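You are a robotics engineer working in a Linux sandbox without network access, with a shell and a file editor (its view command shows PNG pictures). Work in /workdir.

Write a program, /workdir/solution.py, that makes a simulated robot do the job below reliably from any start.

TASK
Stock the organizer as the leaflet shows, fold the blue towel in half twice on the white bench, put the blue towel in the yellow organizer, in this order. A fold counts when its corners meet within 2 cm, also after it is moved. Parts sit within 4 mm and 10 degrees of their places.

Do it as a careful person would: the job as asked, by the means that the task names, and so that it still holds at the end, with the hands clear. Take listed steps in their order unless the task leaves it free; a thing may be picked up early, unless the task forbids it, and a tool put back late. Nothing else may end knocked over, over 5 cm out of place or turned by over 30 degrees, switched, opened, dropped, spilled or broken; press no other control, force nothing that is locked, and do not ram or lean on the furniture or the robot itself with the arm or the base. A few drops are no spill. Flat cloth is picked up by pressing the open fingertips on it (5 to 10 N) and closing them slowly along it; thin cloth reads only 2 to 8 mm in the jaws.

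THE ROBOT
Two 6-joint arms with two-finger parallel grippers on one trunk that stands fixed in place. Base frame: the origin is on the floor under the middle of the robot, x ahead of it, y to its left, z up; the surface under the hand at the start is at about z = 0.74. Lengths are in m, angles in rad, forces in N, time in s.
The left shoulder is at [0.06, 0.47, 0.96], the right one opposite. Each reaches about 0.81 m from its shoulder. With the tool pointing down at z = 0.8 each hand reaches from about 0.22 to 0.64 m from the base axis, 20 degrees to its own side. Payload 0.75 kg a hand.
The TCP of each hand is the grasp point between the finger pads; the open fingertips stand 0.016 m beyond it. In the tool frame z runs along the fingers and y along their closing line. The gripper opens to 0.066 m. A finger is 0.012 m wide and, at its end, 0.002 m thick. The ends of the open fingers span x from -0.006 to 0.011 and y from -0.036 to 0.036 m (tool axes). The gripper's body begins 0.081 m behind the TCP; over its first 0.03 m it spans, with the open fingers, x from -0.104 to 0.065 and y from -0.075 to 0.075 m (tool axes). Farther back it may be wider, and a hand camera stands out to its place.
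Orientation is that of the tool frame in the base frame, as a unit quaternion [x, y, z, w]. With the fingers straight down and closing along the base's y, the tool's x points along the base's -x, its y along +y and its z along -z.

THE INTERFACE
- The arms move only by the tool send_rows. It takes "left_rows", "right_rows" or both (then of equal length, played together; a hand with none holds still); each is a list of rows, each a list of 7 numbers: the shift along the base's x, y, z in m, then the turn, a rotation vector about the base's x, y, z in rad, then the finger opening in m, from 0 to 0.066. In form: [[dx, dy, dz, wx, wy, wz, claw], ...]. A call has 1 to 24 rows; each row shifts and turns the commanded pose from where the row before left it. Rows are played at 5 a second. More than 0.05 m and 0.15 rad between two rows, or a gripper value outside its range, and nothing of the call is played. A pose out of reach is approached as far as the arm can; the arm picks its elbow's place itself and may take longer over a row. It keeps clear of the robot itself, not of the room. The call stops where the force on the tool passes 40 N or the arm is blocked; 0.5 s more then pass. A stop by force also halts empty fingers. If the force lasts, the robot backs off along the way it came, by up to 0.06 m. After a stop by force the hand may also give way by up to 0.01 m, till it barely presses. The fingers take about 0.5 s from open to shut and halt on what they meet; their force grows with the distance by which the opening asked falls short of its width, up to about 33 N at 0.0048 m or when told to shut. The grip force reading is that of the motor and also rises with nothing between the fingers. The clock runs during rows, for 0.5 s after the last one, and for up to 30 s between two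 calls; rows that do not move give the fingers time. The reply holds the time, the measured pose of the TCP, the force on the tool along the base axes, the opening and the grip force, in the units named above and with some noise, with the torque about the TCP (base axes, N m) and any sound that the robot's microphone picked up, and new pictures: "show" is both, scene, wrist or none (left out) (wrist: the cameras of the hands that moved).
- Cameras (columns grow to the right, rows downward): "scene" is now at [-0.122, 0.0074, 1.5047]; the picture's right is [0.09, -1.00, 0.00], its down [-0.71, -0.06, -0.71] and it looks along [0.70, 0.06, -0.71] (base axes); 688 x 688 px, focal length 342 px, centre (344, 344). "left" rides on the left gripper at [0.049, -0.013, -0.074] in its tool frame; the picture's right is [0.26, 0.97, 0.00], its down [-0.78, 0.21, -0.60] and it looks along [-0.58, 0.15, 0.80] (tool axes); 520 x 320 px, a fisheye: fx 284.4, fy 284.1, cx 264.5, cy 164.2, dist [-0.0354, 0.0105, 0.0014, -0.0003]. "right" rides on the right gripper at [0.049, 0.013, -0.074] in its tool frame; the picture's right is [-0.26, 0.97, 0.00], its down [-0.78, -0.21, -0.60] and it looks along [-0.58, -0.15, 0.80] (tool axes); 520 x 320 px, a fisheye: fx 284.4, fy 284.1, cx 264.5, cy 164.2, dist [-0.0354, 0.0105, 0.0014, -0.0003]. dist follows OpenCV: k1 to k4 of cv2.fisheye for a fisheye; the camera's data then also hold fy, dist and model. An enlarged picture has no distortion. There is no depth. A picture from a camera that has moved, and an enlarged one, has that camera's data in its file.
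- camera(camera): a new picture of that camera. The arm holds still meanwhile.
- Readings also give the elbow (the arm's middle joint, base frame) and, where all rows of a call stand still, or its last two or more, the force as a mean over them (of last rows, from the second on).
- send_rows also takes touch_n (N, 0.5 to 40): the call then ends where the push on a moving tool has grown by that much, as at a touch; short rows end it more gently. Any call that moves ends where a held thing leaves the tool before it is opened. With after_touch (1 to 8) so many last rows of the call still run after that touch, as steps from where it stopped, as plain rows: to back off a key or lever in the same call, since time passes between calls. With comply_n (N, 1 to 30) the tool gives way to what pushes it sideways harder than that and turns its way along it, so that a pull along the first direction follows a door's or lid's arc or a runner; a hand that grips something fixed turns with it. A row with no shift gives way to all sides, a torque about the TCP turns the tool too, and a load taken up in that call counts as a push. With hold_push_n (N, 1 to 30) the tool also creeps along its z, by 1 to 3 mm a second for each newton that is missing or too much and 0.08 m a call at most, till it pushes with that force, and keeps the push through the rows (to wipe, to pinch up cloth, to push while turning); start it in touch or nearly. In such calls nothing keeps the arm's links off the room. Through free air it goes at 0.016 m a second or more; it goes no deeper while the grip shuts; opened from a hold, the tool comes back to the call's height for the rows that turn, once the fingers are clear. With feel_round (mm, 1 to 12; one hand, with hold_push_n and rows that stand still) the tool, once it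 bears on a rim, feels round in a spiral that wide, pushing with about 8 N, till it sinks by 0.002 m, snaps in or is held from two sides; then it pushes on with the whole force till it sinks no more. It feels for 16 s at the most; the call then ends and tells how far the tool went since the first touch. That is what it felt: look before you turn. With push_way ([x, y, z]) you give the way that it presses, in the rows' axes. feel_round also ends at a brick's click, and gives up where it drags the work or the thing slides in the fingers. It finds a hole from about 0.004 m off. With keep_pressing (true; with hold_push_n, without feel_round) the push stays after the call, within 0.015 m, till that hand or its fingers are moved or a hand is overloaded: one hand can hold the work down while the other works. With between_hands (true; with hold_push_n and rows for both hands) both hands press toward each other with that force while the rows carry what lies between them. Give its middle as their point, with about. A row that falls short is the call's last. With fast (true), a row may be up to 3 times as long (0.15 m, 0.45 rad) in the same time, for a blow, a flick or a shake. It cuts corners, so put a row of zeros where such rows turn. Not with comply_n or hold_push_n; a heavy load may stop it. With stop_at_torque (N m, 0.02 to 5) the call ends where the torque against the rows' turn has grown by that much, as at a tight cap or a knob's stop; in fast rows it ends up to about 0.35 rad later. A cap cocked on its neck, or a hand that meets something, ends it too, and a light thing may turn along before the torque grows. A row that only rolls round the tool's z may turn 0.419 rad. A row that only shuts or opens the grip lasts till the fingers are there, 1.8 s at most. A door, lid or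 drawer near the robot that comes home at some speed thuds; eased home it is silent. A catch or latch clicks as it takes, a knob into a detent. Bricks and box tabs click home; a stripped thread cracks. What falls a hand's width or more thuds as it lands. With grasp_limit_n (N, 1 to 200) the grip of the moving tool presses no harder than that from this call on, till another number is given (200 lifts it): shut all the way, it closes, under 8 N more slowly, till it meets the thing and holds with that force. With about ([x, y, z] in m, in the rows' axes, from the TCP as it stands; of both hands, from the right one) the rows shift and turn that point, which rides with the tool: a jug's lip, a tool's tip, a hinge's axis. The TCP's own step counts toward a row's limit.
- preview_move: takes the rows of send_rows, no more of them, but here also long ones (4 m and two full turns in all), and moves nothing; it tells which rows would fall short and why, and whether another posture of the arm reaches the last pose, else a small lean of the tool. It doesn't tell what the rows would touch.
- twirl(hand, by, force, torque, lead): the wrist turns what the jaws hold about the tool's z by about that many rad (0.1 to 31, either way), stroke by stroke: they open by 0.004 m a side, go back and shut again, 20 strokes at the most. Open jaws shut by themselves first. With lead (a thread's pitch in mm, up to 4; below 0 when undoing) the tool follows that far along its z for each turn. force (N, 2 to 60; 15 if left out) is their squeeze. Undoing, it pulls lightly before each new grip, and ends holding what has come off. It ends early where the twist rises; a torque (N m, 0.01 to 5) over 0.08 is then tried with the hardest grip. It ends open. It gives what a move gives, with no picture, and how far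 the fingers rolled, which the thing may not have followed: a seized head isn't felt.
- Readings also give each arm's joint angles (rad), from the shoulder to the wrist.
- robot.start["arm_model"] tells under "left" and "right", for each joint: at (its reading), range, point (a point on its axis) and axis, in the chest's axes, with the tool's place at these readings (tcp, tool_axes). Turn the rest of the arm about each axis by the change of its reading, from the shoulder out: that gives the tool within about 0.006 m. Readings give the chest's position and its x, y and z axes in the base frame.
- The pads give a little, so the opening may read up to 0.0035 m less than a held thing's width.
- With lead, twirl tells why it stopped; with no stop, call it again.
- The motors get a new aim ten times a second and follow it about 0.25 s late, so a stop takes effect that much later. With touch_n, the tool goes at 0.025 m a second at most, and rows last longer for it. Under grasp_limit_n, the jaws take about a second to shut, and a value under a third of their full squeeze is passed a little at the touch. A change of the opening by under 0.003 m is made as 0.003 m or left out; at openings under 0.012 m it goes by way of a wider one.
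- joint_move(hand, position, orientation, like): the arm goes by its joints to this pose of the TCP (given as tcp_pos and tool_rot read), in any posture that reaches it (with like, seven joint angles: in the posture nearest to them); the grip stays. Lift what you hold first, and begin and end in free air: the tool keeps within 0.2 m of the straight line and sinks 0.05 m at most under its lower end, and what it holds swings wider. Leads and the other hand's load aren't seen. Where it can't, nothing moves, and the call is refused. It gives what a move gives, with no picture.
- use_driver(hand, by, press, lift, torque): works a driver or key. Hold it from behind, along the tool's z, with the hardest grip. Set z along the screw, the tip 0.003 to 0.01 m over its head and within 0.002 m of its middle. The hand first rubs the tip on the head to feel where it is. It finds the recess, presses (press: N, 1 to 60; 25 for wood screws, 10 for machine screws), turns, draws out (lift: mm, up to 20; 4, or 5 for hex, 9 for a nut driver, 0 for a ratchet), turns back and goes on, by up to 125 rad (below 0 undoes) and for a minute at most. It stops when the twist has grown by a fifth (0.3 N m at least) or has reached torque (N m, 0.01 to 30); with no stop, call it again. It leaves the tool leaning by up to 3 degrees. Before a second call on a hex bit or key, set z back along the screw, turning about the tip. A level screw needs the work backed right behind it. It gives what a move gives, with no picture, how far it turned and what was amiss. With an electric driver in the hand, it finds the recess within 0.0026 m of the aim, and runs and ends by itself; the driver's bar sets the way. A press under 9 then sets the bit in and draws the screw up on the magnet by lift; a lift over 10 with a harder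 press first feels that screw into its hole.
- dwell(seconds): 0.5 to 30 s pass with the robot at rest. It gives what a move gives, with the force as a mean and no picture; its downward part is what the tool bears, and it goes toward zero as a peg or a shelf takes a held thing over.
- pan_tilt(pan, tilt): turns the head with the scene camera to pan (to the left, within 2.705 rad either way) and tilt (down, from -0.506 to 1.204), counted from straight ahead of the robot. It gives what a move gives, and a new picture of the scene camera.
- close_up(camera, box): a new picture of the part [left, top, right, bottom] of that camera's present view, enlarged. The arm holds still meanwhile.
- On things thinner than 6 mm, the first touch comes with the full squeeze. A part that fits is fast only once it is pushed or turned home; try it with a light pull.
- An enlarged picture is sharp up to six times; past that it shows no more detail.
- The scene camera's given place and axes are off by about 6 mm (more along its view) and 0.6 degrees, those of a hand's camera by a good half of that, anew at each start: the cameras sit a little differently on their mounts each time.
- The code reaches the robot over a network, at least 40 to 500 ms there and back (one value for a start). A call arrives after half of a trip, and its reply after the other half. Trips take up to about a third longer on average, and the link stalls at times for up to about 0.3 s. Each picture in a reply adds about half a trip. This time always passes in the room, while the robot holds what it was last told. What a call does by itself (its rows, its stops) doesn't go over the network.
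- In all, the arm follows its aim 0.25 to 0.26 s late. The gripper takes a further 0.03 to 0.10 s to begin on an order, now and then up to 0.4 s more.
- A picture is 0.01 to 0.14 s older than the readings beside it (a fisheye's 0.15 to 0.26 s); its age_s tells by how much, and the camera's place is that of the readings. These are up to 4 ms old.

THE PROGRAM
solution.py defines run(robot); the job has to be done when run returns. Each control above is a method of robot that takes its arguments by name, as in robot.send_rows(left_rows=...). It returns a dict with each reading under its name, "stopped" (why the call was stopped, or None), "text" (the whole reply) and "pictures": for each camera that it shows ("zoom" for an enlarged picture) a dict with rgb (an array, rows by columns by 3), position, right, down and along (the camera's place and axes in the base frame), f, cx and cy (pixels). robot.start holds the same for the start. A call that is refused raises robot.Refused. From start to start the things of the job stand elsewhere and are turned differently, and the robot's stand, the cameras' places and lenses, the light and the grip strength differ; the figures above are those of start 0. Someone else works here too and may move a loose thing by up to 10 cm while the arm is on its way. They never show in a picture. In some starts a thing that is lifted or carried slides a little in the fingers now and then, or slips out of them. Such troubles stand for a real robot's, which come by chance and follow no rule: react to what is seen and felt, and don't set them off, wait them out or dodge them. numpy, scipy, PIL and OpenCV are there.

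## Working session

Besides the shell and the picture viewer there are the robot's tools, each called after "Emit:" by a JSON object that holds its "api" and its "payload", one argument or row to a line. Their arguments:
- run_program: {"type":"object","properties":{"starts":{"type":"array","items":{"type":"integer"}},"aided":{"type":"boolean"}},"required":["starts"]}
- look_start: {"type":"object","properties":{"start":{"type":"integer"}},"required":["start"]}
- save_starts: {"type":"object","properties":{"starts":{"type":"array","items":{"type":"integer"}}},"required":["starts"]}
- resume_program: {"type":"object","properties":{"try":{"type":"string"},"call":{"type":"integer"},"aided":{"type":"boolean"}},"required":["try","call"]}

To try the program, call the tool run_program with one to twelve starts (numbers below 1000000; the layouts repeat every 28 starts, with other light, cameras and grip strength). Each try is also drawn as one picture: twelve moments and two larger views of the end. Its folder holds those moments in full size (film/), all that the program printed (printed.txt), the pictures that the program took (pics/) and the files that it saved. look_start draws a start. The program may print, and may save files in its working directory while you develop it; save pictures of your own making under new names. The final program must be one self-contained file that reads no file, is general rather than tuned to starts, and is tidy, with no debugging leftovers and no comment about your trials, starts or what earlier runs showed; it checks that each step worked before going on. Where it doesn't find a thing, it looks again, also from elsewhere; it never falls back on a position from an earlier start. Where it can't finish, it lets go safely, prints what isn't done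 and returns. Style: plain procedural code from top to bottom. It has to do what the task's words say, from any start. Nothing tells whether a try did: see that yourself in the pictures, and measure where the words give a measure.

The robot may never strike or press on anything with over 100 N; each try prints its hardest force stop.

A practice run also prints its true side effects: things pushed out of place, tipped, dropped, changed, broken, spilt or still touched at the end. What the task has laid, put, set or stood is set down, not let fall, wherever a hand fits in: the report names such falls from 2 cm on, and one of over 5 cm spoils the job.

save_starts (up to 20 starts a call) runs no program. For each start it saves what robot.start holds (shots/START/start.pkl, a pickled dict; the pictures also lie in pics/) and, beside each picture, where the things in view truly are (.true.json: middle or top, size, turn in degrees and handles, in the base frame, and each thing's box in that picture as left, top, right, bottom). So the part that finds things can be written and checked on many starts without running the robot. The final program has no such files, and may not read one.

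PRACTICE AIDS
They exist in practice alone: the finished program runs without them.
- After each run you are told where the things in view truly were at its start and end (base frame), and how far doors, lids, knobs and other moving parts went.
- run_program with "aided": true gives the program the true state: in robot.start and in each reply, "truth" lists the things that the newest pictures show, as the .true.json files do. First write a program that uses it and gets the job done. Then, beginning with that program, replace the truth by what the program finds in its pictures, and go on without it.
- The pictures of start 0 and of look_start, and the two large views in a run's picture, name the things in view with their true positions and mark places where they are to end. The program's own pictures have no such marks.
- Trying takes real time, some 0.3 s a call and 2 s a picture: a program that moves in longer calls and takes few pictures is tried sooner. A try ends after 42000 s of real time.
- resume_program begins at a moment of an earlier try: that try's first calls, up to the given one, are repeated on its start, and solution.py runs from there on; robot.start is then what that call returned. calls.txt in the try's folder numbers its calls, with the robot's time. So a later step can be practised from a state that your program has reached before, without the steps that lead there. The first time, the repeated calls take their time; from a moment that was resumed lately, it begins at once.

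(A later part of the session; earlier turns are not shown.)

```bash
cd /workdir; for r in 100 110 114 115 116 117 118 119 120 121; do echo "$r: $(ls runs/${r}_start*/ 2>/dev/null | grep -v : | grep -c .)"; done; find runs -type f | wc -l; du -sh runs cache shots view; ls cache | head -50; cat dev/b.sh; ls /tmp; df -h /workdir | tail -1
```

```text
100: 15
110: 14
114: 11
115: 69
116: 687
117: 1168
118: 753
119: 770
120: 0
121: 0
13310
11G	runs
696M	cache
97M	shots
22M	view
c2.pkl
cal0.pkl
cal1.pkl
cal10.pkl
cal11.pkl
cal12.pkl
cal13.pkl
cal14.pkl
cal15.pkl
cal16.pkl
cal17.pkl
cal18.pkl
cal19.pkl
cal2.pkl
cal20.pkl
cal21.pkl
cal22.pkl
cal23.pkl
cal24.pkl
cal25.pkl
cal26.pkl
cal27.pkl
cal3.pkl
cal4.pkl
cal5.pkl
cal6.pkl
cal7.pkl
cal8.pkl
cal9.pkl
f1mid.pkl
f1one.pkl
f1three.pkl
f1two.pkl
layouts.pkl
mid.log
old
one.log
three.log
truth0.pkl
truth1.pkl
truth10.pkl
truth11.pkl
truth12.pkl
truth13.pkl
truth14.pkl
truth15.pkl
truth16.pkl
truth17.pkl
truth18.pkl
truth19.pkl
#!/bin/bash
# b.sh expfile... : build solution.py from the parts + dev helpers + experiment
cd /workdir; cat dev/p[0-8]_*.py dev/x_*.py > solution.py; for f in "$@"; do cat dev/$f >> solution.py; done
a.py
a.txt
a1.png
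bash_jobs.1000
bash_tool_abfcefe0-5ac9-4197-80c9-114e051a35a7
c1.txt
c2.py
c2.txt
f1t.py
f2t.py
lay.py
line_io_timeout_responses
m.py
mock
o.py
o1.txt
o2.txt
q.py
row0.png
row1.png
s.py
t11.py
t_pair.py
/dev/vda        252G   14G   68G  17% /
```

```bash
cd /workdir; cp solution.py /workdir/sol_121.py; grep -n "^# ------" solution.py; grep -n "^def " solution.py | awk -F'[ (]' '{printf "%s%s ", $1, $2}' | sed 's/def//g' | fold -w 200
```

```text
14:# ---------------------------------------------------------------- the robot and the bench
35:# ---------------------------------------------------------------- geometry
98:# ---------------------------------------------------------------- the arm's model
154:# ---------------------------------------------------------------- cameras
252:# ---------------------------------------------------------------- moving
315:# ---------------------------------------------------------------- calibration on the bench's scratches
478:# ---------------------------------------------------------------- the things on the bench
536:# ---------------------------------------------------------------- reading pictures
618:# ---------------------------------------------------------------- finding the bench, the organizer and the leaflet
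731:# ---------------------------------------------------------------- finding nipples
891:# ---------------------------------------------------------------- keeping the gripper clear of things
1028:# ---------------------------------------------------------------- planning how to move a nipple
1128:# ---------------------------------------------------------------- keeping track of the things
1246:# ---------------------------------------------------------------- stocking the organizer
1467:# ---------------------------------------------------------------- making room on the bench
1593:# ---------------------------------------------------------------- seeing the towel
1762:# ---------------------------------------------------------------- handling cloth
2122:# ---------------------------------------------------------------- pulling the towel open
2213:# ---------------------------------------------------------------- spreading the towel
2425:# ---------------------------------------------------------------- folding the towel
2628:# ---------------------------------------------------------------- putting the towel away
2723:# ---------------------------------------------------------------- the job
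37:rot 41:rot_y 45:rot_z 49:norm 53:unit 57:wrap 61:bearing 65:heading 69:at 73:tool 78:turn_between 82:yaw_of 88:line 100:forward 107:inverse 119:reaches 125:joint_error 132:true_pose 137:read_joints
 143:lead 150:tcp 156:given_camera 162:scene_camera 168:hand_camera 176:lens 180:project 191:rays 202:on_level 206:sample 213:level_grid 218:box_around 225:scene_zoom 233:hand_view 239:mounted 244:cov
ered 254:note 263:send 284:follow 300:move 304:hold_still 310:parked 317:scratches 346:laid_out 351:finger_mask 361:fingertip_pixels 375:rough_error 394:fit_errors 444:calibrate 495:on_organizer 503:i
n_organizer 507:organizer_gap 512:organizer_corners 516:at_leaflet 522:leaflet_gap 527:ground 532:seat_of 538:ramp 542:white_of 548:read_view 565:finger_points 571:finger_hulls 575:hand_look 579:blank
ed 584:bench_only 594:scene_look 598:climb 612:edge_strength 620:find_bench 632:bench_margin 636:organizer_pattern 642:organizer_likeness 647:fit_holes 666:fit_block 701:find_organizer 716:find_leafle
t 733:nipple_outline 739:without 745:nipple_axes 754:ring 758:nipple_pattern 777:nipple_scores 790:nipple_edges 803:resting 811:row_of 815:rest_at 820:fit_resting 824:likelihood 830:sharpness 836:best
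_place 864:find_nipples 881:fit_closely 900:gripper_points 908:height_map 925:widened 929:height_at 934:sunk 940:travel 961:park 967:look_pose 992:point_of 998:lift 1003:lower 1010:aim 1038:opening_fo
r 1042:frames_of 1049:grasps 1069:carry_plan 1075:free_spots 1081:plan_move 1109:next_move 1130:place_organizer 1137:in_state 1141:look_over_bench 1158:bore_shows 1166:check_nipples 1183:search_nipple
s 1205:foot_of 1210:fit_held 1230:upright_at 1237:look_at_held 1252:holding 1256:take 1290:let_go_of 1296:stand 1310:lay 1318:rake 1337:sinks_in 1366:measure_hole 1385:seat 1417:move_nipple 1438:stock
_organizer 1474:cross 1478:low_tip 1483:strain 1487:stand_aside 1500:organizer_weight 1507:possible_pushes 1524:best_push 1542:find_organizer_again 1551:slide_organizer 1569:make_room 1580:slide_back 
1602:is_blue 1607:area_of 1611:centre_of 1616:towel_outline 1633:outline_corners 1655:edge_length 1659:frame_of 1665:box_of 1671:fit_sides 1689:side_lengths 1694:look_at_towel 1712:corner_in 1724:edge
_in 1732:stack_spread 1754:spread_at 1768:leaning 1776:reaching 1785:level_tips 1791:effort 1795:rolled 1801:tips 1805:holds_cloth 1809:follow_on 1821:hover 1837:press_down 1856:bear_down 1872:rub 189
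0:raise_tips 1895:leave_cloth 1906:let_go 1911:close_on_cloth 1923:gather 1938:gather_twofold 1950:clear_of_other 1954:grip_yaw 1968:can_take 1974:nip 1997:pinch 2011:take_corner 2018:take_top_corner 
2023:cloth_path 2034:lead_cloth 2048:smooth_out 2060:shove 2088:hands_gap 2093:wheel 2124:room_at 2129:worth_trying 2135:within_reach 2139:trail 2147:possible_drags 2162:carried 2166:plan_drag 2197:dr
ag_towel 2215:turn_for 2219:best_pair 2234:corner_again 2242:take_anywhere 2265:take_end 2283:fold_corner 2289:hang_out 2303:span 2307:lead_edge 2317:hang_taut 2336:near_edge 2340:gap_in_front 2345:la
y_over_edge 2362:lay_corners 2369:holders 2377:lies_crosswise 2385:spread_towel 2416:pull_clear 2431:lies_as 2439:folded_once 2445:folded_twice 2454:side_grip 2463:flat_half 2484:middle_grips 2497:fol
d_across 2519:lay_by_crease 2538:open_along 2544:curling 2552:side_middles 2556:fold_again 2572:open_towel 2599:fold_towel 2633:tray_entry 2639:turn_to 2656:crease_grip 2660:take_crease 2671:draw_into
_tray 2684:beyond_tray 2689:put_towel_in 2714:folded_in_tray 2725:get_ready 2736:map_obstacles 2743:stow_towel 2756:let_go_safely 2771:persevere 2783:last_look 2788:run 2808:note 2815:log 2818:start_n
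o 2819:cached_calibrate 2832:corners 2835:send 2841:truth_box 2845:keep 2848:log_truth 2854:begin 2861:keep_views 2863:experiment 2866:follow 2870:move_through 2877:settle 2885:gathers 2894:pop 2898:s
how 2901:resumed 2911:peek 2916:tell 2921:spread4 2924:from_above 2930:look_away 2931:corner_dumps 2937:pair_gap 2939:inspect 2955:mm 2957:tc 2958:learn_offset 2963:nearest_true 2966:true_gaps 2969:sn
ap 2979:dump 2983:wide 2987:follow 2991:stow_towel 2997:get_ready 
```

```bash
cd /workdir; cat dev/p[1-6]_*.py > /tmp/cat.py; diff <(sed -n 1,2722p sol_121.py) /tmp/cat.py | head -40; sed -n 2723,3000p sol_121.py
```

```text
1,7d0
< """Stocks the organizer with the pipe nipples, folds the blue towel in half twice and puts it in the organizer's tray.
< 
< The arms and the cameras are first calibrated against each other on the bench's scratches. The nipples are then taken one by
< one and lowered into their holes under the hands' cameras. For the towel the organizer is slid aside, and back at the end.
< The towel is spread by two corners; for each fold both hands pinch it on its middle line, lift it and lay it down again.
< Each fold is measured in the pictures, and the towel is spread anew if its corners don't meet.
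< """
2721,2722d2713
< 
< 
# ---------------------------------------------------------------- the job

def get_ready(robot):
    """Calibrates, learns the bench's colour and finds its edges. Returns the right hand's views of it."""
    cameras = calibrate(robot)
    follow(robot, {hand: line(hand, tcp(hand), (tcp(hand)[0] + 0.1 * UP, tool(0)), 0.045) for hand in ARM})
    follow(robot, {hand: line(hand, tcp(hand), parked(hand), 0.045) for hand in ARM})
    WHITE.update(scene=white_of(SCENE['bench']), left=white_of(cameras['left']), right=white_of(cameras['right']))
    find_bench([read_view(camera, 'scene') for camera in SCENE['bench']])
    fingers = cv2.dilate(ARM['right']['fingers'].astype(np.uint8), np.ones((5, 5)))
    return [read_view(camera, 'right', fingers) for camera in cameras['right']]


def map_obstacles(robot):
    """Notes where the organizer stands now, and what the hands have to keep clear of while they handle the towel."""
    find_organizer_again(robot, ORGANIZER['pose'][:2])
    TOP['towel'] = False
    TOP['heights'] = widened(height_map(), 0.012)


def stow_towel(robot):
    """Folds the towel and puts it in the tray, and once more if it comes apart on the way. Tells whether it lies there folded."""
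    map_obstacles(robot)
    while fold_towel(robot):
        map_obstacles(robot)
        inside = put_towel_in(robot)
        good = inside and folded_in_tray(robot)
        log('IN', inside, good, spread4())
        if good:
            return True
    return False


def let_go_safely(robot):
    """Lowers what the hands hold till it is borne, opens them and raises them."""
    for hand, arm in ARM.items():
        if arm['grip'] == 0 and arm['width'] > 0.0008:
            position, axes = tcp(hand)
            move(robot, hand, at(position, min(position[2], WALL + TIP)), axes, 0.02, touch_n=12)
        if arm['grip'] < OPEN:
            hold_still(robot, hand, [min(arm['width'] + 0.015, OPEN)] * 2)
        if tcp(hand)[0][2] < BENCH + 0.15:
            lift(robot, hand, 0.1, 0.02)
        arm.pop('tip', None)
    for nipple in in_state('held'):
        nipple['state'] = 'lost'


def persevere(robot, step, *arguments):
    """Carries out a step, and after a trouble lets go and begins it anew. Returns its result, or None."""
    for _ in range(3):
        try:
            return step(robot, *arguments)
        except (GiveUp, robot.Refused, ValueError, IndexError) as trouble:
            print(f'Trouble in {step.__name__}: {trouble}')
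            log('TROUBLE', __import__('traceback').format_exc())
            let_go_safely(robot)
    return None


def last_look(robot):
    """Takes the hands clear and sees whether the nipples still stand in their holes."""
    check_nipples(robot, look_over_bench(robot))


def run(robot):
    note(robot.start)
    stowed, in_place, way_back = False, True, []
    hand_views = persevere(robot, get_ready)
    if hand_views is not None:
        persevere(robot, stock_organizer, hand_views)
    if 'pose' in ORGANIZER:
        log('STOCKED', len(in_state('seated'))); log_truth()
        persevere(robot, make_room, way_back)
        stowed = persevere(robot, stow_towel)
        in_place = persevere(robot, slide_back, way_back)
        persevere(robot, last_look)
    undone = [f'the {nipple["name"]} is not in its hole' for nipple in NIPPLES if nipple['state'] != 'seated']
    undone += ['the towel does not lie folded in the organizer'] * (not stowed)
    undone += ['the organizer is not back in its place'] * (not in_place)
    print('Not done: ' + '; '.join(undone) + '.' if undone else 'Done.')

import pickle, os, time, json
LOG=[]; TRUTH={}
_note=note
def note(reply):
    if reply.get('truth'):
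        for t in reply['truth']:
            if 'nipple' not in t['name'] and 'centre' in t: TRUTH[t['name']]=t
        TRUTH['all']=reply['truth']
    if 'time' in reply: TRUTH['time']=reply['time']
    return _note(reply)
def log(*a):
    with open('log.txt','a') as f: print('%.0f'%TRUTH.get('time',0),*a,file=f)
np.set_printoptions(precision=4,suppress=True,linewidth=200)
def start_no(): return int(os.getcwd().split('start')[-1].split('_')[0])
def cached_calibrate(robot):
    note(robot.start); fn='/workdir/cache/cal%d.pkl'%start_no()
    if os.path.exists(fn):
        follow(robot, {hand: line(hand, tcp(hand), parked(hand), 0.045) for hand in ARM})
        pic = note(robot.pan_tilt(pan=0.08, tilt=0.85))['pictures']['scene']
        A,S,V=pickle.load(open(fn,'rb')); SCENE.update(S); SCENE['picture']=pic
        for h in ARM: ARM[h]['error']=A[h]['error']; ARM[h]['fingers']=A[h]['fingers']
        return V
    t0=time.time(); V=calibrate(robot); log('cal',time.time()-t0,[len(V[h]) for h in V],SCENE['error'],[ARM[h]['error'] for h in ARM])
    pickle.dump((ARM,SCENE,V),open(fn,'wb')); pickle.dump(TRUTH,open(fn.replace('cal','truth'),'wb'))
    follow(robot, {hand: line(hand, tcp(hand), (tcp(hand)[0]+[0,0,0.1],tool(0)), 0.045) for hand in ARM})
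    follow(robot, {hand: line(hand, tcp(hand), parked(hand), 0.045) for hand in ARM})
    return V
def corners(): return np.array(TRUTH['blue towel']['own_corners'])

_send=send
def send(robot,commands,grips,**o):
    t0=TRUTH.get('time',0); r=_send(robot,commands,grips,**o); n=len(next(iter(commands.values())))
    if n<5 and r['time']-t0>5.5 and not o.get('hold_push_n') and not o.get('touch_n'): log('  SLOW %.1f'%(r['time']-t0),r['text'][:260].replace('\n',' | '))
    if r['stopped']: log('  STOP',r['stopped'][11:82],r['left_wrist_force'],r['right_wrist_force'])
    return r
SHOT=[0]
def truth_box():
    o=TRUTH['yellow organizer']; a=np.radians(o['yaw']+90)
    return {'middle':np.array(o['centre'][:2]),'yaw':a}
KEPT=[0]
def keep(tag,hand,view,nipple,held=None):
    cam={k:v for k,v in view.items() if k not in('colour','classes')}
    pickle.dump(dict(tag=tag,hand=hand,cam=cam,mount=ARM[hand]['camera']|{'rgb':None},pose=tcp(hand),width=ARM[hand]['width'],k=NIPPLES.index(nipple) if False else [n is nipple for n in NIPPLES].index(True),held=held,nipples=[dict(n) for n in NIPPLES],org=ORGANIZER['pose'],white=dict(WHITE),truth=TRUTH.get('all')),open('k%03d_%s.pkl'%(KEPT[0],tag),'wb')); KEPT[0]+=1
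def log_truth():
    out=[]
    for n in NIPPLES:
        T=[t for t in TRUTH.get('all',[]) if t['name'].startswith(n['kind']) and abs(t['size'][2]-n['length'])<0.003]
        out.append(n['state'][:2]+(':%d/%d'%(1e3*norm(np.array(T[0]['centre'])-n['middle']),T[0]['tilt']) if T and n['middle'] is not None else ''))
    log('TRUTH',*out)
def begin(robot):
    V = cached_calibrate(robot)
    for h in ARM: ARM[h]['camera'] = mounted(hand_view(robot, h), tcp(h))
    WHITE.update(scene=white_of(SCENE['bench']), left=white_of(V['left']), right=white_of(V['right']))
    find_bench([read_view(c, 'scene') for c in SCENE['bench']])
    H = cv2.dilate(ARM['right']['fingers'].astype(np.uint8), np.ones((5, 5)))
    return [read_view(c, 'right', H) for c in V['right']]
def keep_views(views,tag='s'):
    pickle.dump(dict(views=[{k:v for k,v in w.items() if k not in('colour','classes')}|{'seen':w['colour'][...,3]>0.5} for w in views],nipples=[dict(n) for n in NIPPLES],org=ORGANIZER['pose'],white=dict(WHITE),top=dict(TOP),truth=TRUTH.get('all')),open(tag+'%03d.pkl'%KEPT[0],'wb'))
def experiment(robot): pass
LIMIT=[1e9]
_follow=follow
def follow(robot,paths,grip=None,**o):
    if TRUTH.get('time',0)>LIMIT[0]: LIMIT[0]=1e9; raise GiveUp('time limit')
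    return _follow(robot,paths,grip,**o)

def move_through(robot, hand, poses, step=0.035, **options):
    path = [tcp(hand)]
    for pose in poses:
        path += line(hand, path[-1], pose, step)
    return follow(robot, {hand: path[1:]}, **options)


def settle(robot, hand, position, axes, within=0.0015, tries=3):
    """Corrects what is left of a move."""
    for _ in range(tries):
        if norm(tcp(hand)[0] - position) < within:
            break
        move(robot, hand, position, axes)


def gathers(fresh=False):
    if fresh: ORDER.clear()
    T = tc(); near = sorted(np.argsort(T[:, 0])[:2], key=lambda k: T[k, 2]) if not ORDER else ORDER[0]
    if not ORDER:
        far = [k for k in range(4) if k not in near]; ORDER.extend([near, [[k for k in far if (k - n) % 2][0] for n in near]])
    return 'low %d top %d' % tuple(1e3 * norm(T[a] - T[b]) for a, b in zip(*ORDER)) + ' near%s far%s' % tuple(str(mm(T[o[1]] - T[o[0]])).replace(' ', '') for o in ORDER)
ORDER = []

VAR = ['']; PAR = dict(in1=(0.016, 0.016), in2=(0.02, 0.02), near1=(0.001, 0.001), near2=(0.001, -0.004), push1=12, push2=15, pr=19, in3=0.016, taut=(0.01, 0.003))
def pop():
    Q = json.load(open('/workdir/dev/queue.json'))
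    if 'mock' not in os.getcwd(): json.dump(Q[1:], open('/workdir/dev/queue.json', 'w'))
    return Q[int(os.environ.get('V', 0))]
def show(robot, tag):
    outline = look_at_towel(robot); snap(tag); log(tag, spread4(), true_gaps(), box_of(outline)); return outline

def resumed(robot, dumpfile):
    note(robot.start); note(robot.dwell(seconds=0.5))
    A,S,V=pickle.load(open('/workdir/cache/cal%d.pkl'%start_no(),'rb')); SCENE.update(S)
    for h in ARM: ARM[h]['error']=A[h]['error']; ARM[h]['fingers']=A[h]['fingers']; ARM[h]['grip']=min(ARM[h]['width'],OPEN)
    SCENE['picture']=note(robot.camera(camera='scene'))['pictures']['scene']
    D=pickle.load(open('/workdir/runs/'+dumpfile,'rb')); TOP.update(D['top']); ORGANIZER.update(D['org']); LEAFLET.update(D['leaf'])
    WHITE.update(scene=white_of(SCENE['bench']), left=white_of(V['left']), right=white_of(V['right']))
    OFFS.append((D['tc'][0]-np.array(D['truth']['own_corners'])[0])[:2]); TOWEL['middle']=D['tc'].mean(0)[:2]
    for n in NIPPLES: n.update(state='seated', middle=seat_of(n), axis=UP)
    TOP['towel'] = False; TOP['heights'] = widened(height_map(), 0.012)
def peek(robot, tag, hands=(), half=0.2, at_=None):
    p = np.mean([tcp(h)[0] for h in hands], 0) - [0, 0, 0.03] if at_ is None else at_
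    dump(scene_zoom(robot, p, half), tag + '_s')
    for h in hands: dump(hand_view(robot, h), tag + '_' + h[0])
    log('  ', tag, mm(tc()) if 'blue towel' in TRUTH else '', [ARM[h]['width'] for h in hands], true_gaps())
def tell(robot, corner, tag, hands):
    def rel(p): return str(mm((p[:2] - corner[:2]) @ rot_z(corner[2])[:2, :2]) + mm(p[2] - BENCH)).replace(' ', '')
    dump(scene_zoom(robot, on_organizer((-0.06, -0.07), CLOTH + 0.02, corner), 0.17), tag + '_s')
    for h in hands: dump(hand_view(robot, h), tag + '_' + h[0])
    log('      ' + tag, *[rel(tips(h)) for h in ARM if 'tip' in ARM[h]], '|', *[rel(p) for p in (tc() if 'blue towel' in TRUTH else [])])
def spread4():
    if 'blue towel' not in TRUTH: return ''
    T = tc(); return 'MAX %d' % (1e3 * norm(T[:, None] - T).max())
def from_above(robot, outline, tag, hand='left'):
    middle = at(box_of(outline)[0], CLOTH); yaw = bearing(middle - SHOULDER[hand]); axes = tool(yaw, -0.3)
    mount = ARM[hand]['camera']; position = middle + [0, 0, 0.27] - 0.08 * at(heading(yaw), 0) - axes @ mount['pos']
    while not reaches(hand, position, axes) and position[0] > 0.2:
        position = position - 0.01 * at(heading(yaw), 0); axes = rot(-0.035 * at(heading(yaw + np.pi / 2), 0)) @ axes
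    move(robot, hand, position, axes, 0.048, grip=OPEN); dump(hand_view(robot, hand), tag + '_above')
def look_away(robot): robot.pan_tilt(pan=0.0, tilt=-0.5)
def corner_dumps(robot, tag):
    if 'blue towel' not in TRUTH: return
    T = tc(); done = []
    for p in T[np.argsort(T[:, 2])]:
        if any(norm(p - q) < 0.1 for q in done): continue
        done.append(p); dump(scene_zoom(robot, at(p[:2] + 0.02 * unit(TOWEL['middle'] - p[:2]), CLOTH), 0.065), tag)
def pair_gap():
    T = tc(); D = norm(T[:, None] - T) + np.eye(4); return D.min(1).max()
def inspect(robot, point, inward, tag, hands, side=False):
    for hand in hands:
        mount = ARM[hand]['camera']; P = at(point + 0.012 * heading(inward), CLOTH + 0.004); out = bearing(P - SHOULDER[hand]); opts = []
        for yaw in out + np.arange(-2.2, 2.21, 0.2):
            for lean in np.arange(-0.3, 0.71, 0.1):
                axes = tool(yaw, lean); pos = P - axes @ (mount['pos'] + 0.155 * rays(mount, np.array([264., 85])))
                if reaches(hand, pos, axes, 0.57) and pos[2] > BENCH + 0.06: opts.append((0.3 * abs(wrap(yaw - inward)) + abs(lean + 0.1), pos, axes))
        if not opts: continue
        _, pos, axes = min(opts, key=lambda o: o[0])
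        move_through(robot, hand, [(at(pos, 0.9), axes), (pos, axes)], 0.048, grip=OPEN); dump(hand_view(robot, hand), tag + '_top')
        for k, (yaw, lean) in enumerate(((inward + 0.5, 0.85), (inward, 0.5)) if side else ()):
            axes = tool(yaw, lean); pos = at(point - 0.03 * heading(yaw), BENCH + 0.04)
            if reaches(hand, pos, axes): move(robot, hand, pos, axes, 0.048); dump(hand_view(robot, hand), tag + '_low%d' % k)
            else: log('   no low view', k)
        return

def mm(v, d=0): return ((np.asarray(v) * 1e3).round(d) if d else (np.asarray(v) * 1e3).round().astype(int)).ravel().tolist()
OFFS = []
def tc(): return corners() + (at(np.median(OFFS, 0), 0) if OFFS else 0)
def learn_offset(outline):
    C = outline_corners(outline)
    for p in corners():
        c = min(C, key=lambda c: norm(c['point'] - p[:2]))
        if p[2] < 0.7425 and abs(c['angle'] - 1.57) < 0.3 and norm(c['point'] - p[:2]) < 0.018: OFFS.append(c['point'] - 0.001 * c['inward'] - p[:2])
def nearest_true(p):
    if 'blue towel' not in TRUTH: return ''
    k = np.argmin(norm(tc() - p)); return 'c%d%s' % (k, str(mm(tc()[k] - p)).replace(' ', ''))
def true_gaps():
    if 'blue towel' not in TRUTH: return ''
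    T = tc(); return ' '.join('%d-%d%s' % (j, i, str(mm(T[j] - T[i])).replace(' ', '')) for i in range(4) for j in range(4) if (T[i][2], i) < (T[j][2], j) and norm(T[i] - T[j]) < 0.07)
def snap(tag,arrows=(),mid=(0.52,0.2),half=0.33):
    cam=TOWEL['camera']; g=level_grid(mid,half,0.001,0.743); im=sample(cam,g)[::-1,::-1,::-1].copy()
    px=lambda q:(int((mid[1]+half-q[1])*1e3),int((mid[0]+half-q[0])*1e3)); T=TRUTH.get('blue towel')
    for k,p in enumerate(tc() if T else []):
        u=px(on_level(cam['pos'],unit(p-cam['pos']),0.743))
        cv2.circle(im,u,3,(0,0,255),1); cv2.putText(im,'%d:%d'%(k,round((p[2]-0.74)*1e3)),(u[0]+5,u[1]),0,0.7,(0,0,255),2)
    for a,b in arrows: cv2.arrowedLine(im,px(a),px(b),(0,160,0),2,tipLength=0.08)
    cv2.putText(im,'s%d.%d %s'%(start_no(),SHOT[0],tag),(5,36),0,1.2,(0,100,0),3)
    cv2.imwrite('top%02d.png'%SHOT[0],im); dump(cam,tag,'top%02d.pkl'%SHOT[0]); SHOT[0]+=1
    log('TOP',SHOT[0]-1,tag,T and T['lies_open'],T and mm(tc()))
def dump(cam,tag,fn=None,**more):
    if fn is None: fn='w%03d_%s.pkl'%(KEPT[0],tag); KEPT[0]+=1
    T=TRUTH.get('blue towel')
    pickle.dump(dict(more,arm={h:{k:v for k,v in ARM[h].items() if k in ('tip','yaw','lean','pitch','inner','grip','slack')} for h in ARM},cam=cam,tag=tag,truth=T,tc=T and tc(),top={k:v for k,v in TOP.items() if k not in ("towel","heights")},org=dict(ORGANIZER),leaf=dict(LEAFLET),pose={h:tcp(h) for h in ARM},tips={h:tips(h) for h in ARM if 'tip' in ARM[h]}),open(fn,'wb'))
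def wide(robot, tag, z=0.9):
    cam = scene_zoom(robot, at(fold_corner() + [0.07, 0.16], z), 0.25); dump(cam, tag); log('  ', tag, mm(tc()) if 'blue towel' in TRUTH else '', [ARM[h]['width'] for h in ARM], true_gaps())

class TimeUp(Exception): pass
def follow(robot, paths, grip=None, **o):
    if TRUTH.get('time', 0) > LIMIT[0]: LIMIT[0] = 1e9; raise TimeUp()
    return _follow(robot, paths, grip, **o)
_run = run; _stow = stow_towel
def stow_towel(robot):
    LIMIT[0] = 1900
    try: return _stow(robot)
    except TimeUp: log('GIVEUP time limit'); let_go_safely(robot); return False
    finally: LIMIT[0] = 1e9
_getr = get_ready
def get_ready(robot):
    r = _getr(robot); log('READY', SCENE['error'], TOP['edges'])
    pickle.dump((ARM, SCENE), open('cal.pkl', 'wb'))
    return r
```

```bash
cd /workdir; sed -n 1,7p sol_121.py > dev/p0_head.py; n=$(grep -n "^import pickle" sol_121.py | cut -d: -f1); sed -n "2721,$((n-2))p" sol_121.py > dev/p7_main.py; n2=$(grep -n "^class TimeUp" sol_121.py | cut -d: -f1); sed -n "$((n2-1)),\$p" sol_121.py > dev/e70.py; dev/b.sh e70.py; diff solution.py sol_121.py && echo same; sed -n 1,330p dev/p5_towel.py
```

```text
same


# ---------------------------------------------------------------- seeing the towel

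CLOTH = BENCH + 0.002
SHORT, LONG = 0.297, 0.333
# Where the towel is, where grips on it have failed, toward which heading its corners lie while it is folded, whether it has
# yet been lifted, which ways it was dragged, and how often it was handled: in all, and since pulls and other tries last helped.
TOWEL = {'middle': np.array([0.5, 0.3]), 'missed': [], 'loose': None, 'fresh': True, 'drags': [], 'steps': 0, 'pulls': 0, 'tries': 0}


def is_blue(rgb):
    colour = cv2.GaussianBlur(rgb.astype(np.float32), (0, 0), 0.7)
    return (colour[..., 2] > 1.25 * colour[..., 0] + 4) & (colour[..., 2] > 1.05 * colour[..., 1])


def area_of(outline):
    return cross(outline, np.roll(outline, -1, 0)).sum() / 2


def centre_of(outline):
    ahead = np.roll(outline, -1, 0)
    return cross(outline, ahead) @ (outline + ahead) / (6 * area_of(outline))


def towel_outline(camera):
    """The outline of the towel on the bench, counterclockwise in steps of 2 mm."""
    grid = level_grid((0.55, 0.2), 0.68, 0.001, CLOTH)[260:-300]
    blue = is_blue(sample(camera, grid)) & (grid[..., :2] @ TOP['inward'][1] > TOP['edges'][1])
    blue = cv2.morphologyEx(blue.astype(np.uint8), cv2.MORPH_CLOSE, np.ones((3, 3)))
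    contours = cv2.findContours(blue, cv2.RETR_EXTERNAL, cv2.CHAIN_APPROX_NONE)[0]
    contour = max(contours, key=cv2.contourArea, default=None)
    if contour is None or cv2.contourArea(contour) < 4000:
        return None
    points = grid[contour[:, 0, 1], contour[:, 0, 0], :2]
    points = (np.roll(points, 1, 0) + points + np.roll(points, -1, 0)) / 3
    if area_of(points) < 0:
        points = points[::-1]
    along = np.r_[0, np.cumsum(norm(np.diff(points, axis=0)))]
    return np.column_stack([np.interp(np.arange(0, along[-1], 0.002), along, points[:, k]) for k in (0, 1)])


def outline_corners(outline):
    """The points of the outline that can be taken between the fingers, with how much each is like a true corner."""
    ahead, behind = np.roll(outline, -14, 0) - outline, np.roll(outline, 14, 0) - outline
    angles = np.arctan2(cross(ahead, behind), (ahead * behind).sum(1)) % (2 * np.pi)
    found = []
    for index in np.argsort(angles):
        if angles[index] > 2.45:
            break
        if any(norm(outline[index] - other['point']) < 0.04 for other in found):
            continue
        straight = []
        for way in (1, -1):
            side = outline[(index + way * np.arange(2, 160)) % len(outline)]
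            lengths = [n for n in range(8, 158, 6) if np.abs(cross(side[:n] - side[0], unit(side[n] - side[0]))).max() < 0.004]
            straight.append(0.002 * max(lengths, default=4))
        square = np.exp(-((angles[index] - np.pi / 2) / 0.6) ** 2)
        found.append({'point': outline[index], 'inward': unit(unit(ahead[index]) + unit(behind[index])),
                      'angle': angles[index], 'straight': straight,
                      'quality': square * (0.4 + 0.3 * sum(min(length / 0.15, 1) for length in straight))})
    return found


def edge_length(pair):
    return norm(pair['left']['point'] - pair['right']['point'])


def frame_of(pair):
    """The ways along the edge between two corners, from right to left, and away from the robot."""
    along = unit(pair['left']['point'] - pair['right']['point'])
    return along, np.array([along[1], -along[0]])


def box_of(outline):
    """The smallest box round an outline: its middle, its long and short side and the long one's heading."""
    middle, (a, b), angle = cv2.minAreaRect(outline.astype(np.float32))
    return np.array(middle), max(a, b), min(a, b), np.radians(angle) + np.pi / 2 * (b > a)


def fit_sides(outline):
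    """Where the outline's four sides meet, counterclockwise from near right, how much of each corner is missing, and how crooked the sides are."""
    middle, _, _, angle = box_of(outline)
    turn = rot_z(wrap(4 * angle) / 4)[:2, :2]
    local = (outline - middle) @ turn
    room, lines, crooked = np.abs(local).max(0) - np.abs(local), [], 0
    for axis, sign in ((0, -1), (1, -1), (0, 1), (1, 1)):
        points = local[(sign * local[:, axis] > 0) & (room[:, axis] < 0.06) & (room[:, 1 - axis] > 0.035)]
        if len(points) < 20:
            return None, np.full(4, np.inf), np.inf
        slope, offset = np.polyfit(points[:, 1 - axis], points[:, axis], 1)
        crooked = max(crooked, np.abs(points[:, axis] - slope * points[:, 1 - axis] - offset).max())
        lines.append(np.r_[np.roll([1, -slope], axis), -offset])
    meets = np.cross(lines, np.roll(lines, -1, 0))
    corners = middle + meets[:, :2] / meets[:, 2:] @ turn.T
    return corners, cKDTree(outline).query(corners)[0], crooked


def side_lengths(corners):
    """The lengths of the near, right, far and left side."""
    return norm(corners - np.roll(corners, 1, 0))


def look_at_towel(robot):
    """The towel's outline in the scene camera's view."""
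    stand_aside(robot)
    middle = at(TOWEL['middle'], CLOTH)
    for half in (0.25, 0.36, 0.6, 0.3):
        camera = scene_zoom(robot, middle, half)
        outline = towel_outline(camera)
        if outline is not None:
            middle = at(centre_of(outline), CLOTH)
            pixels = project(camera, np.column_stack([outline, np.full(len(outline), CLOTH)]))
            if pixels.min() > 4 and (pixels.max(0) < np.subtract(camera['rgb'].shape[1::-1], 5)).all():
                TOWEL['middle'] = middle[:2]
                TOWEL['camera'] = camera  #dev
                learn_offset(outline)  #dev
                return outline
    raise GiveUp('the towel is not to be seen')


def corner_in(camera, corner, within=0.025):
    """Where a camera shows this corner, or None."""
    grid = level_grid(corner['point'], within + 0.007, 0.0005, CLOTH)
    blue = cv2.morphologyEx(is_blue(sample(camera, grid)).astype(np.uint8), cv2.MORPH_OPEN, np.ones((3, 3)))
    shifts = grid[blue > 0, :2] - corner['point']
    if len(shifts) < 200:
        return None
    depth = shifts @ corner['inward'] + 0.3 * np.abs(cross(shifts, corner['inward']))
    shift = shifts[depth < depth.min() + 0.001].mean(0)
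    return corner['point'] + shift if norm(shift) < within else None


def edge_in(camera, point, front, level=CLOTH):
    """How far beyond a point a camera shows the towel's edge that faces this heading. Or None."""
    steps = np.stack(np.meshgrid(np.arange(0.025, -0.025, -0.0005), np.arange(-0.025, 0.025, 0.001)), -1)
    blue = is_blue(sample(camera, on_organizer(steps, level, np.r_[point, front])))
    rows = blue.any(1) & ~blue[:, 0]
    return np.percentile(steps[0, np.argmax(blue[rows], 1), 0], 70) if rows.sum() > 15 else None


def stack_spread(camera, corner, inward, level):
    """How far apart a camera shows the layers at a corner of the folded towel, along its two sides:
    from the steps in the outline, and from the dark lines that edges draw on the layers under them."""
    steps = np.stack(np.meshgrid(*[np.arange(-0.03, 0.07, 0.0005)] * 2, indexing='ij'), -1)
    patch = sample(camera, on_organizer(steps, level, np.r_[corner, inward - np.pi / 4]))
    blue = cv2.morphologyEx(is_blue(patch).astype(np.uint8), cv2.MORPH_CLOSE, np.ones((5, 5)))
    if blue.mean() < 0.1:
        return np.full(2, np.inf)
    rim = max(cv2.findContours(blue, cv2.RETR_EXTERNAL, cv2.CHAIN_APPROX_NONE)[0], key=cv2.contourArea)[:, 0, ::-1].astype(float)
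    rim = sum(np.roll(rim if area_of(rim) > 0 else rim[::-1], shift, 0) for shift in (-1, 0, 1)) / 3
    ahead, behind = unit(np.roll(rim, -7, 0) - rim), unit(np.roll(rim, 7, 0) - rim)
    found = rim[(cross(ahead, behind) > 0) & ((ahead * behind).sum(1) > -0.77) & (rim.max(1) < 190)]
    if not len(found):
        return np.full(2, np.inf)
    grey, inmost = cv2.GaussianBlur(patch.sum(2).astype(np.float32), (0, 0), 0.8), found.max(0)
    for axis, shape in enumerate(((1, 9), (9, 1))):
        dark = cv2.blur(cv2.morphologyEx(grey, cv2.MORPH_BLACKHAT, np.ones(shape)) / grey.clip(1), shape)
        dark = np.moveaxis((dark > 0.08) & (blue > 0), axis, 0)[min(int(found[:, axis].max()) + 16, 190):][:50]
        inmost[1 - axis] = max(inmost[1 - axis], np.median((dark * np.arange(len(blue))).max(1)))
    return 0.0005 * (inmost - found.min(0))


def spread_at(robot, corners, k, level=CLOTH):
    """How far apart the layers lie at one of the four corners, along the side that follows it and the one before it."""
    inward = bearing(unit(corners[[(k + 1) % 4, k - 1]] - corners[k]).sum(0))
    camera = scene_zoom(robot, at(corners[k] + 0.028 * heading(inward), level), 0.075)
    dump(camera, 'stack'); log('   stack', k, stack_spread(camera, corners[k], inward, level).round(3))
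    return stack_spread(camera, corners[k], inward, level)


# ---------------------------------------------------------------- handling cloth

BODY_RIMS = np.array([np.add(middle, np.multiply(half, (x, y, 1))) for middle, half in BODY for x in (-1, 1)
                      for y in np.linspace(-1, 1, int(half[1] / 0.012) + 1)])


def leaning(hand, point, axes, toward, angles, tip=None):
    """The poses with the fingertips at a point that lean further by these angles toward a heading, and which of them are possible."""
    axes = rot_z(toward) @ rot_y(-angles) @ rot_z(-toward) @ axes
    positions = point - np.einsum('nij,nj->ni', axes, low_tip(axes) if tip is None else tip + 0 * axes[:, 0])
    fine = reaches(hand, positions, axes) & reaches(hand, positions - 0.008 * UP, axes)
    return positions, axes, fine & (sunk(TOP['heights'], BODY_RIMS, positions, axes) < -0.006)


def reaching(hand, point, yaw, lean=0, pitch=0, toward=None, most=1.2, tip=None):
    """The pose with the fingertips at a point that leans so much, or more or less toward a heading as the reach asks for. Or None."""
    toward = bearing(point - SHOULDER[hand]) if toward is None else toward
    more = np.arange(-max(lean, 0), most, 0.02)
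    positions, axes, fine = leaning(hand, point, rot_y(pitch) @ tool(yaw, lean), toward, more, tip)
    best = np.argmin(np.abs(more) + 25 * strain(hand, positions, axes) + 10 * ~fine)
    return (positions[best], axes[best]) if fine.any() else None


def level_tips(hand, point, yaw, lean=0, most=0.8):
    """As reaching, with both fingertips at the same height."""
    outward = heading(yaw) @ (point - SHOULDER[hand])[:2] > 0
    return reaching(hand, point, yaw, lean, 0, yaw if outward else yaw + np.pi, most - lean if outward else min(most, 0.5))


def effort(hand, pose):
    return np.arccos(min(-pose[1][2, 2], 1)) + 15 * strain(hand, *pose)


def rolled(pose, yaw, angle):
    """The pose turned about its fingertips so that the finger to the left of the heading yaw stands higher."""
    axes = rot(angle * at(heading(yaw), 0)) @ pose[1]
    return pose[0] + (pose[1] - axes) @ low_tip(axes), axes


def tips(hand):
    return point_of(hand, ARM[hand]['tip'])


def holds_cloth(hand):
    return 'tip' in ARM[hand] and ARM[hand]['width'] > 0.0008


def follow_on(robot, paths, **options):
    """Follows the paths to their ends, also where the joints' friction is read as a force and stops the call."""
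    count, done = max(map(len, paths.values())), 0
    paths = {hand: [tcp(hand)] + path + path[-1:] * (count - len(path)) for hand, path in paths.items()}
    for _ in range(3):
        reply = follow(robot, {hand: path[done + 1:] for hand, path in paths.items()}, **options)
        if not reply['stopped']:
            break
        done = min(np.argmin(sum(norm([pose[0] for pose in path] - tcp(hand)[0]) for hand, path in paths.items())), count - 1)
    return reply


def hover(robot, grips, show='wrist'):
    """Brings each hand's open fingertips over the pose of its grip. Returns the hands' cameras."""
    paths = {}
    for hand, grip in grips.items():
        (position, axes), path = grip['pose'], [tcp(hand)]
        if norm((path[0][0] - position)[:2]) > 0.05:
            path += line(hand, path[-1], (at(position, 0.89) - 0.03 * axes[:, 2] * [1, 1, 0], axes), 0.048)
        paths[hand] = path[1:] + line(hand, path[-1], (position + 0.035 * UP, axes), 0.048)
        ARM[hand]['grip'] = grip['opening']
    if not show:
        return follow_on(robot, paths)
    pictures = follow_on(robot, {hand: path + path[-1:] * 3 for hand, path in paths.items()}, show=show)['pictures']
    return {hand: hand_camera(pictures[hand], hand, ARM[hand]['read'], ARM[hand]['error']) if hand in pictures
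            else hand_view(robot, hand) for hand in grips}


def press_down(robot, grips, within=None):
    """Sets the fingertips down from just over their poses, making up for where the joints' friction leaves them."""
    poses = {hand: grip['pose'] for hand, grip in grips.items()}
    follow(robot, {hand: line(hand, tcp(hand), (position + (0.005 if within else 0.01) * UP, axes), 0.02) for hand, (position, axes) in poses.items()})
    for hand, (position, axes) in poses.items() if within else ():
        log('    over', mm(tcp(hand)[0] - position))
        aim(robot, hand, low_tip(axes), position + axes @ low_tip(axes), within)
        log('    aimed', mm(tcp(hand)[0] + tcp(hand)[1] @ low_tip(axes) - position - axes @ low_tip(axes)))
    depths = {hand: np.interp(norm(tcp(hand)[0] - SHOULDER[hand]), [0.35, 0.55], [0.004, 0.007]) for hand in grips}
    if within:
        follow(robot, {hand: [(at(tcp(hand)[0], position[2] - depths[hand] / 2), tcp(hand)[1])] for hand, (position, _) in poses.items()})
    else:
        follow(robot, {hand: line(hand, tcp(hand), (position - at(0.5 * (tcp(hand)[0] - position), depths[hand]), axes), 0.007)
                       for hand, (position, axes) in poses.items()})
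    for hand, grip in grips.items():
        ARM[hand].update(tip=low_tip(grip['pose'][1]), yaw=grip['yaw'], lean=grip.get('lean', 0), pitch=0, inner=grip.get('inner', 0))
    log('    down', *[(mm(tips(hand) - p - a @ low_tip(a)), mm(turn_between(a, tcp(hand)[1]))) for hand, (p, a) in poses.items()])


def bear_down(robot, grips, push):
    """Builds up the push under the fingertips and makes up for how the soft arms bend under it, so that both fingers bear alike."""
    for turns, ahead in enumerate((push, 0, 0, 0, 0)):
        commands, slants = {}, []
        for hand, grip in grips.items():
            position, axes = tcp(hand)
            outward = at(unit((position - SHOULDER[hand])[:2]), 0)
            slants.append(axes[2, 1] - grip['pose'][1][2, 1])
            turn = 0.002 * ahead * np.cross(UP, outward) + 1.3 * slants[-1] * np.cross(UP, axes[:, 1])
            commands[hand] = [(-0.0008 * share * ahead * outward, rot(share * turn) @ DOWN) for share in (0, 0.3, 0.6, 1, 1)]
        log('    bear', *[(mm(tips(hand) - grip['pose'][0] - grip['pose'][1] @ ARM[hand]['tip']), mm(slant), int(ARM[hand]['force'][2])) for slant, (hand, grip) in zip(slants, grips.items())])
        if turns > 1 and np.abs(slants).max() < 0.004:
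            break
        send(robot, commands, {hand: [ARM[hand]['grip']] * 4 for hand in grips}, hold_push_n=push, push_way=[0, 0, -1])


def rub(robot, goals, push, step=0.007):
    """Moves each hand's fingers slowly to an opening while their tips press and drift by a shift."""
    start = {hand: ARM[hand]['grip'] for hand in goals}
    shares = np.linspace(0, 1, int(max(abs(opening - start[hand]) for hand, (opening, _) in goals.items()) / step) + 2)
    for _ in range(3):
        shares = np.r_[shares[0], shares[0], shares, 1]
        reply = send(robot, {hand: [(share * at(drift, 0), DOWN) for share in shares] for hand, (_, drift) in goals.items()},
                     {hand: start[hand] + (opening - start[hand]) * shares[1:] for hand, (opening, _) in goals.items()},
                     hold_push_n=push, push_way=[0, 0, -1])
        if not reply['stopped']:
            break
        done = min((ARM[hand]['width'] - start[hand]) / (opening - start[hand]) for hand, (opening, _) in goals.items())
        shares = np.unique(np.r_[shares[shares > done], 1])
    for hand, (opening, _) in goals.items():
        ARM[hand]['slack'][1], ARM[hand]['grip'] = 1, opening
    log('    rubbed', *[(mm(tips(hand)), ARM[hand]['width']) for hand in goals])


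def raise_tips(robot, hands, height):
    follow_on(robot, {hand: line(hand, tcp(hand), (tcp(hand)[0] + (BENCH + height - tips(hand)[2]) * UP, tcp(hand)[1]), 0.012)
                      for hand in hands})


def leave_cloth(robot, hands):
    """Raises the hands, which open wide once they are off the cloth."""
    level = max(tips(hand)[2] for hand in hands) - BENCH
    if min(ARM[hand]['grip'] for hand in hands) < 0.045:
        raise_tips(robot, hands, level + 0.012)
        send(robot, {hand: [ARM[hand]['read']] * 2 for hand in hands}, {hand: [0.05] for hand in hands})
    raise_tips(robot, hands, level + 0.05)
    for hand in hands:
        del ARM[hand]['tip']


def let_go(robot, hands, opening=0.03):
    send(robot, {hand: [ARM[hand]['read']] * 3 for hand in hands}, {hand: [0.012, opening] for hand in hands})
    leave_cloth(robot, hands)


def close_on_cloth(robot, grips, push=7, step=0.007, least=0.0008):
    """Presses the open fingertips down and closes them slowly. Tells whether all of them hold so much cloth, and else lets go."""
    press_down(robot, grips)
    rub(robot, {hand: (0, grip['drift']) for hand, grip in grips.items()}, push, step)
    raise_tips(robot, grips, 0.014)
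    log('    closed', *[(hand, ARM[hand]['width'], nearest_true(tips(hand))) for hand in grips])
    if all(ARM[hand]['width'] > least for hand in grips):
        return True
    let_go(robot, list(grips))
    return False
```

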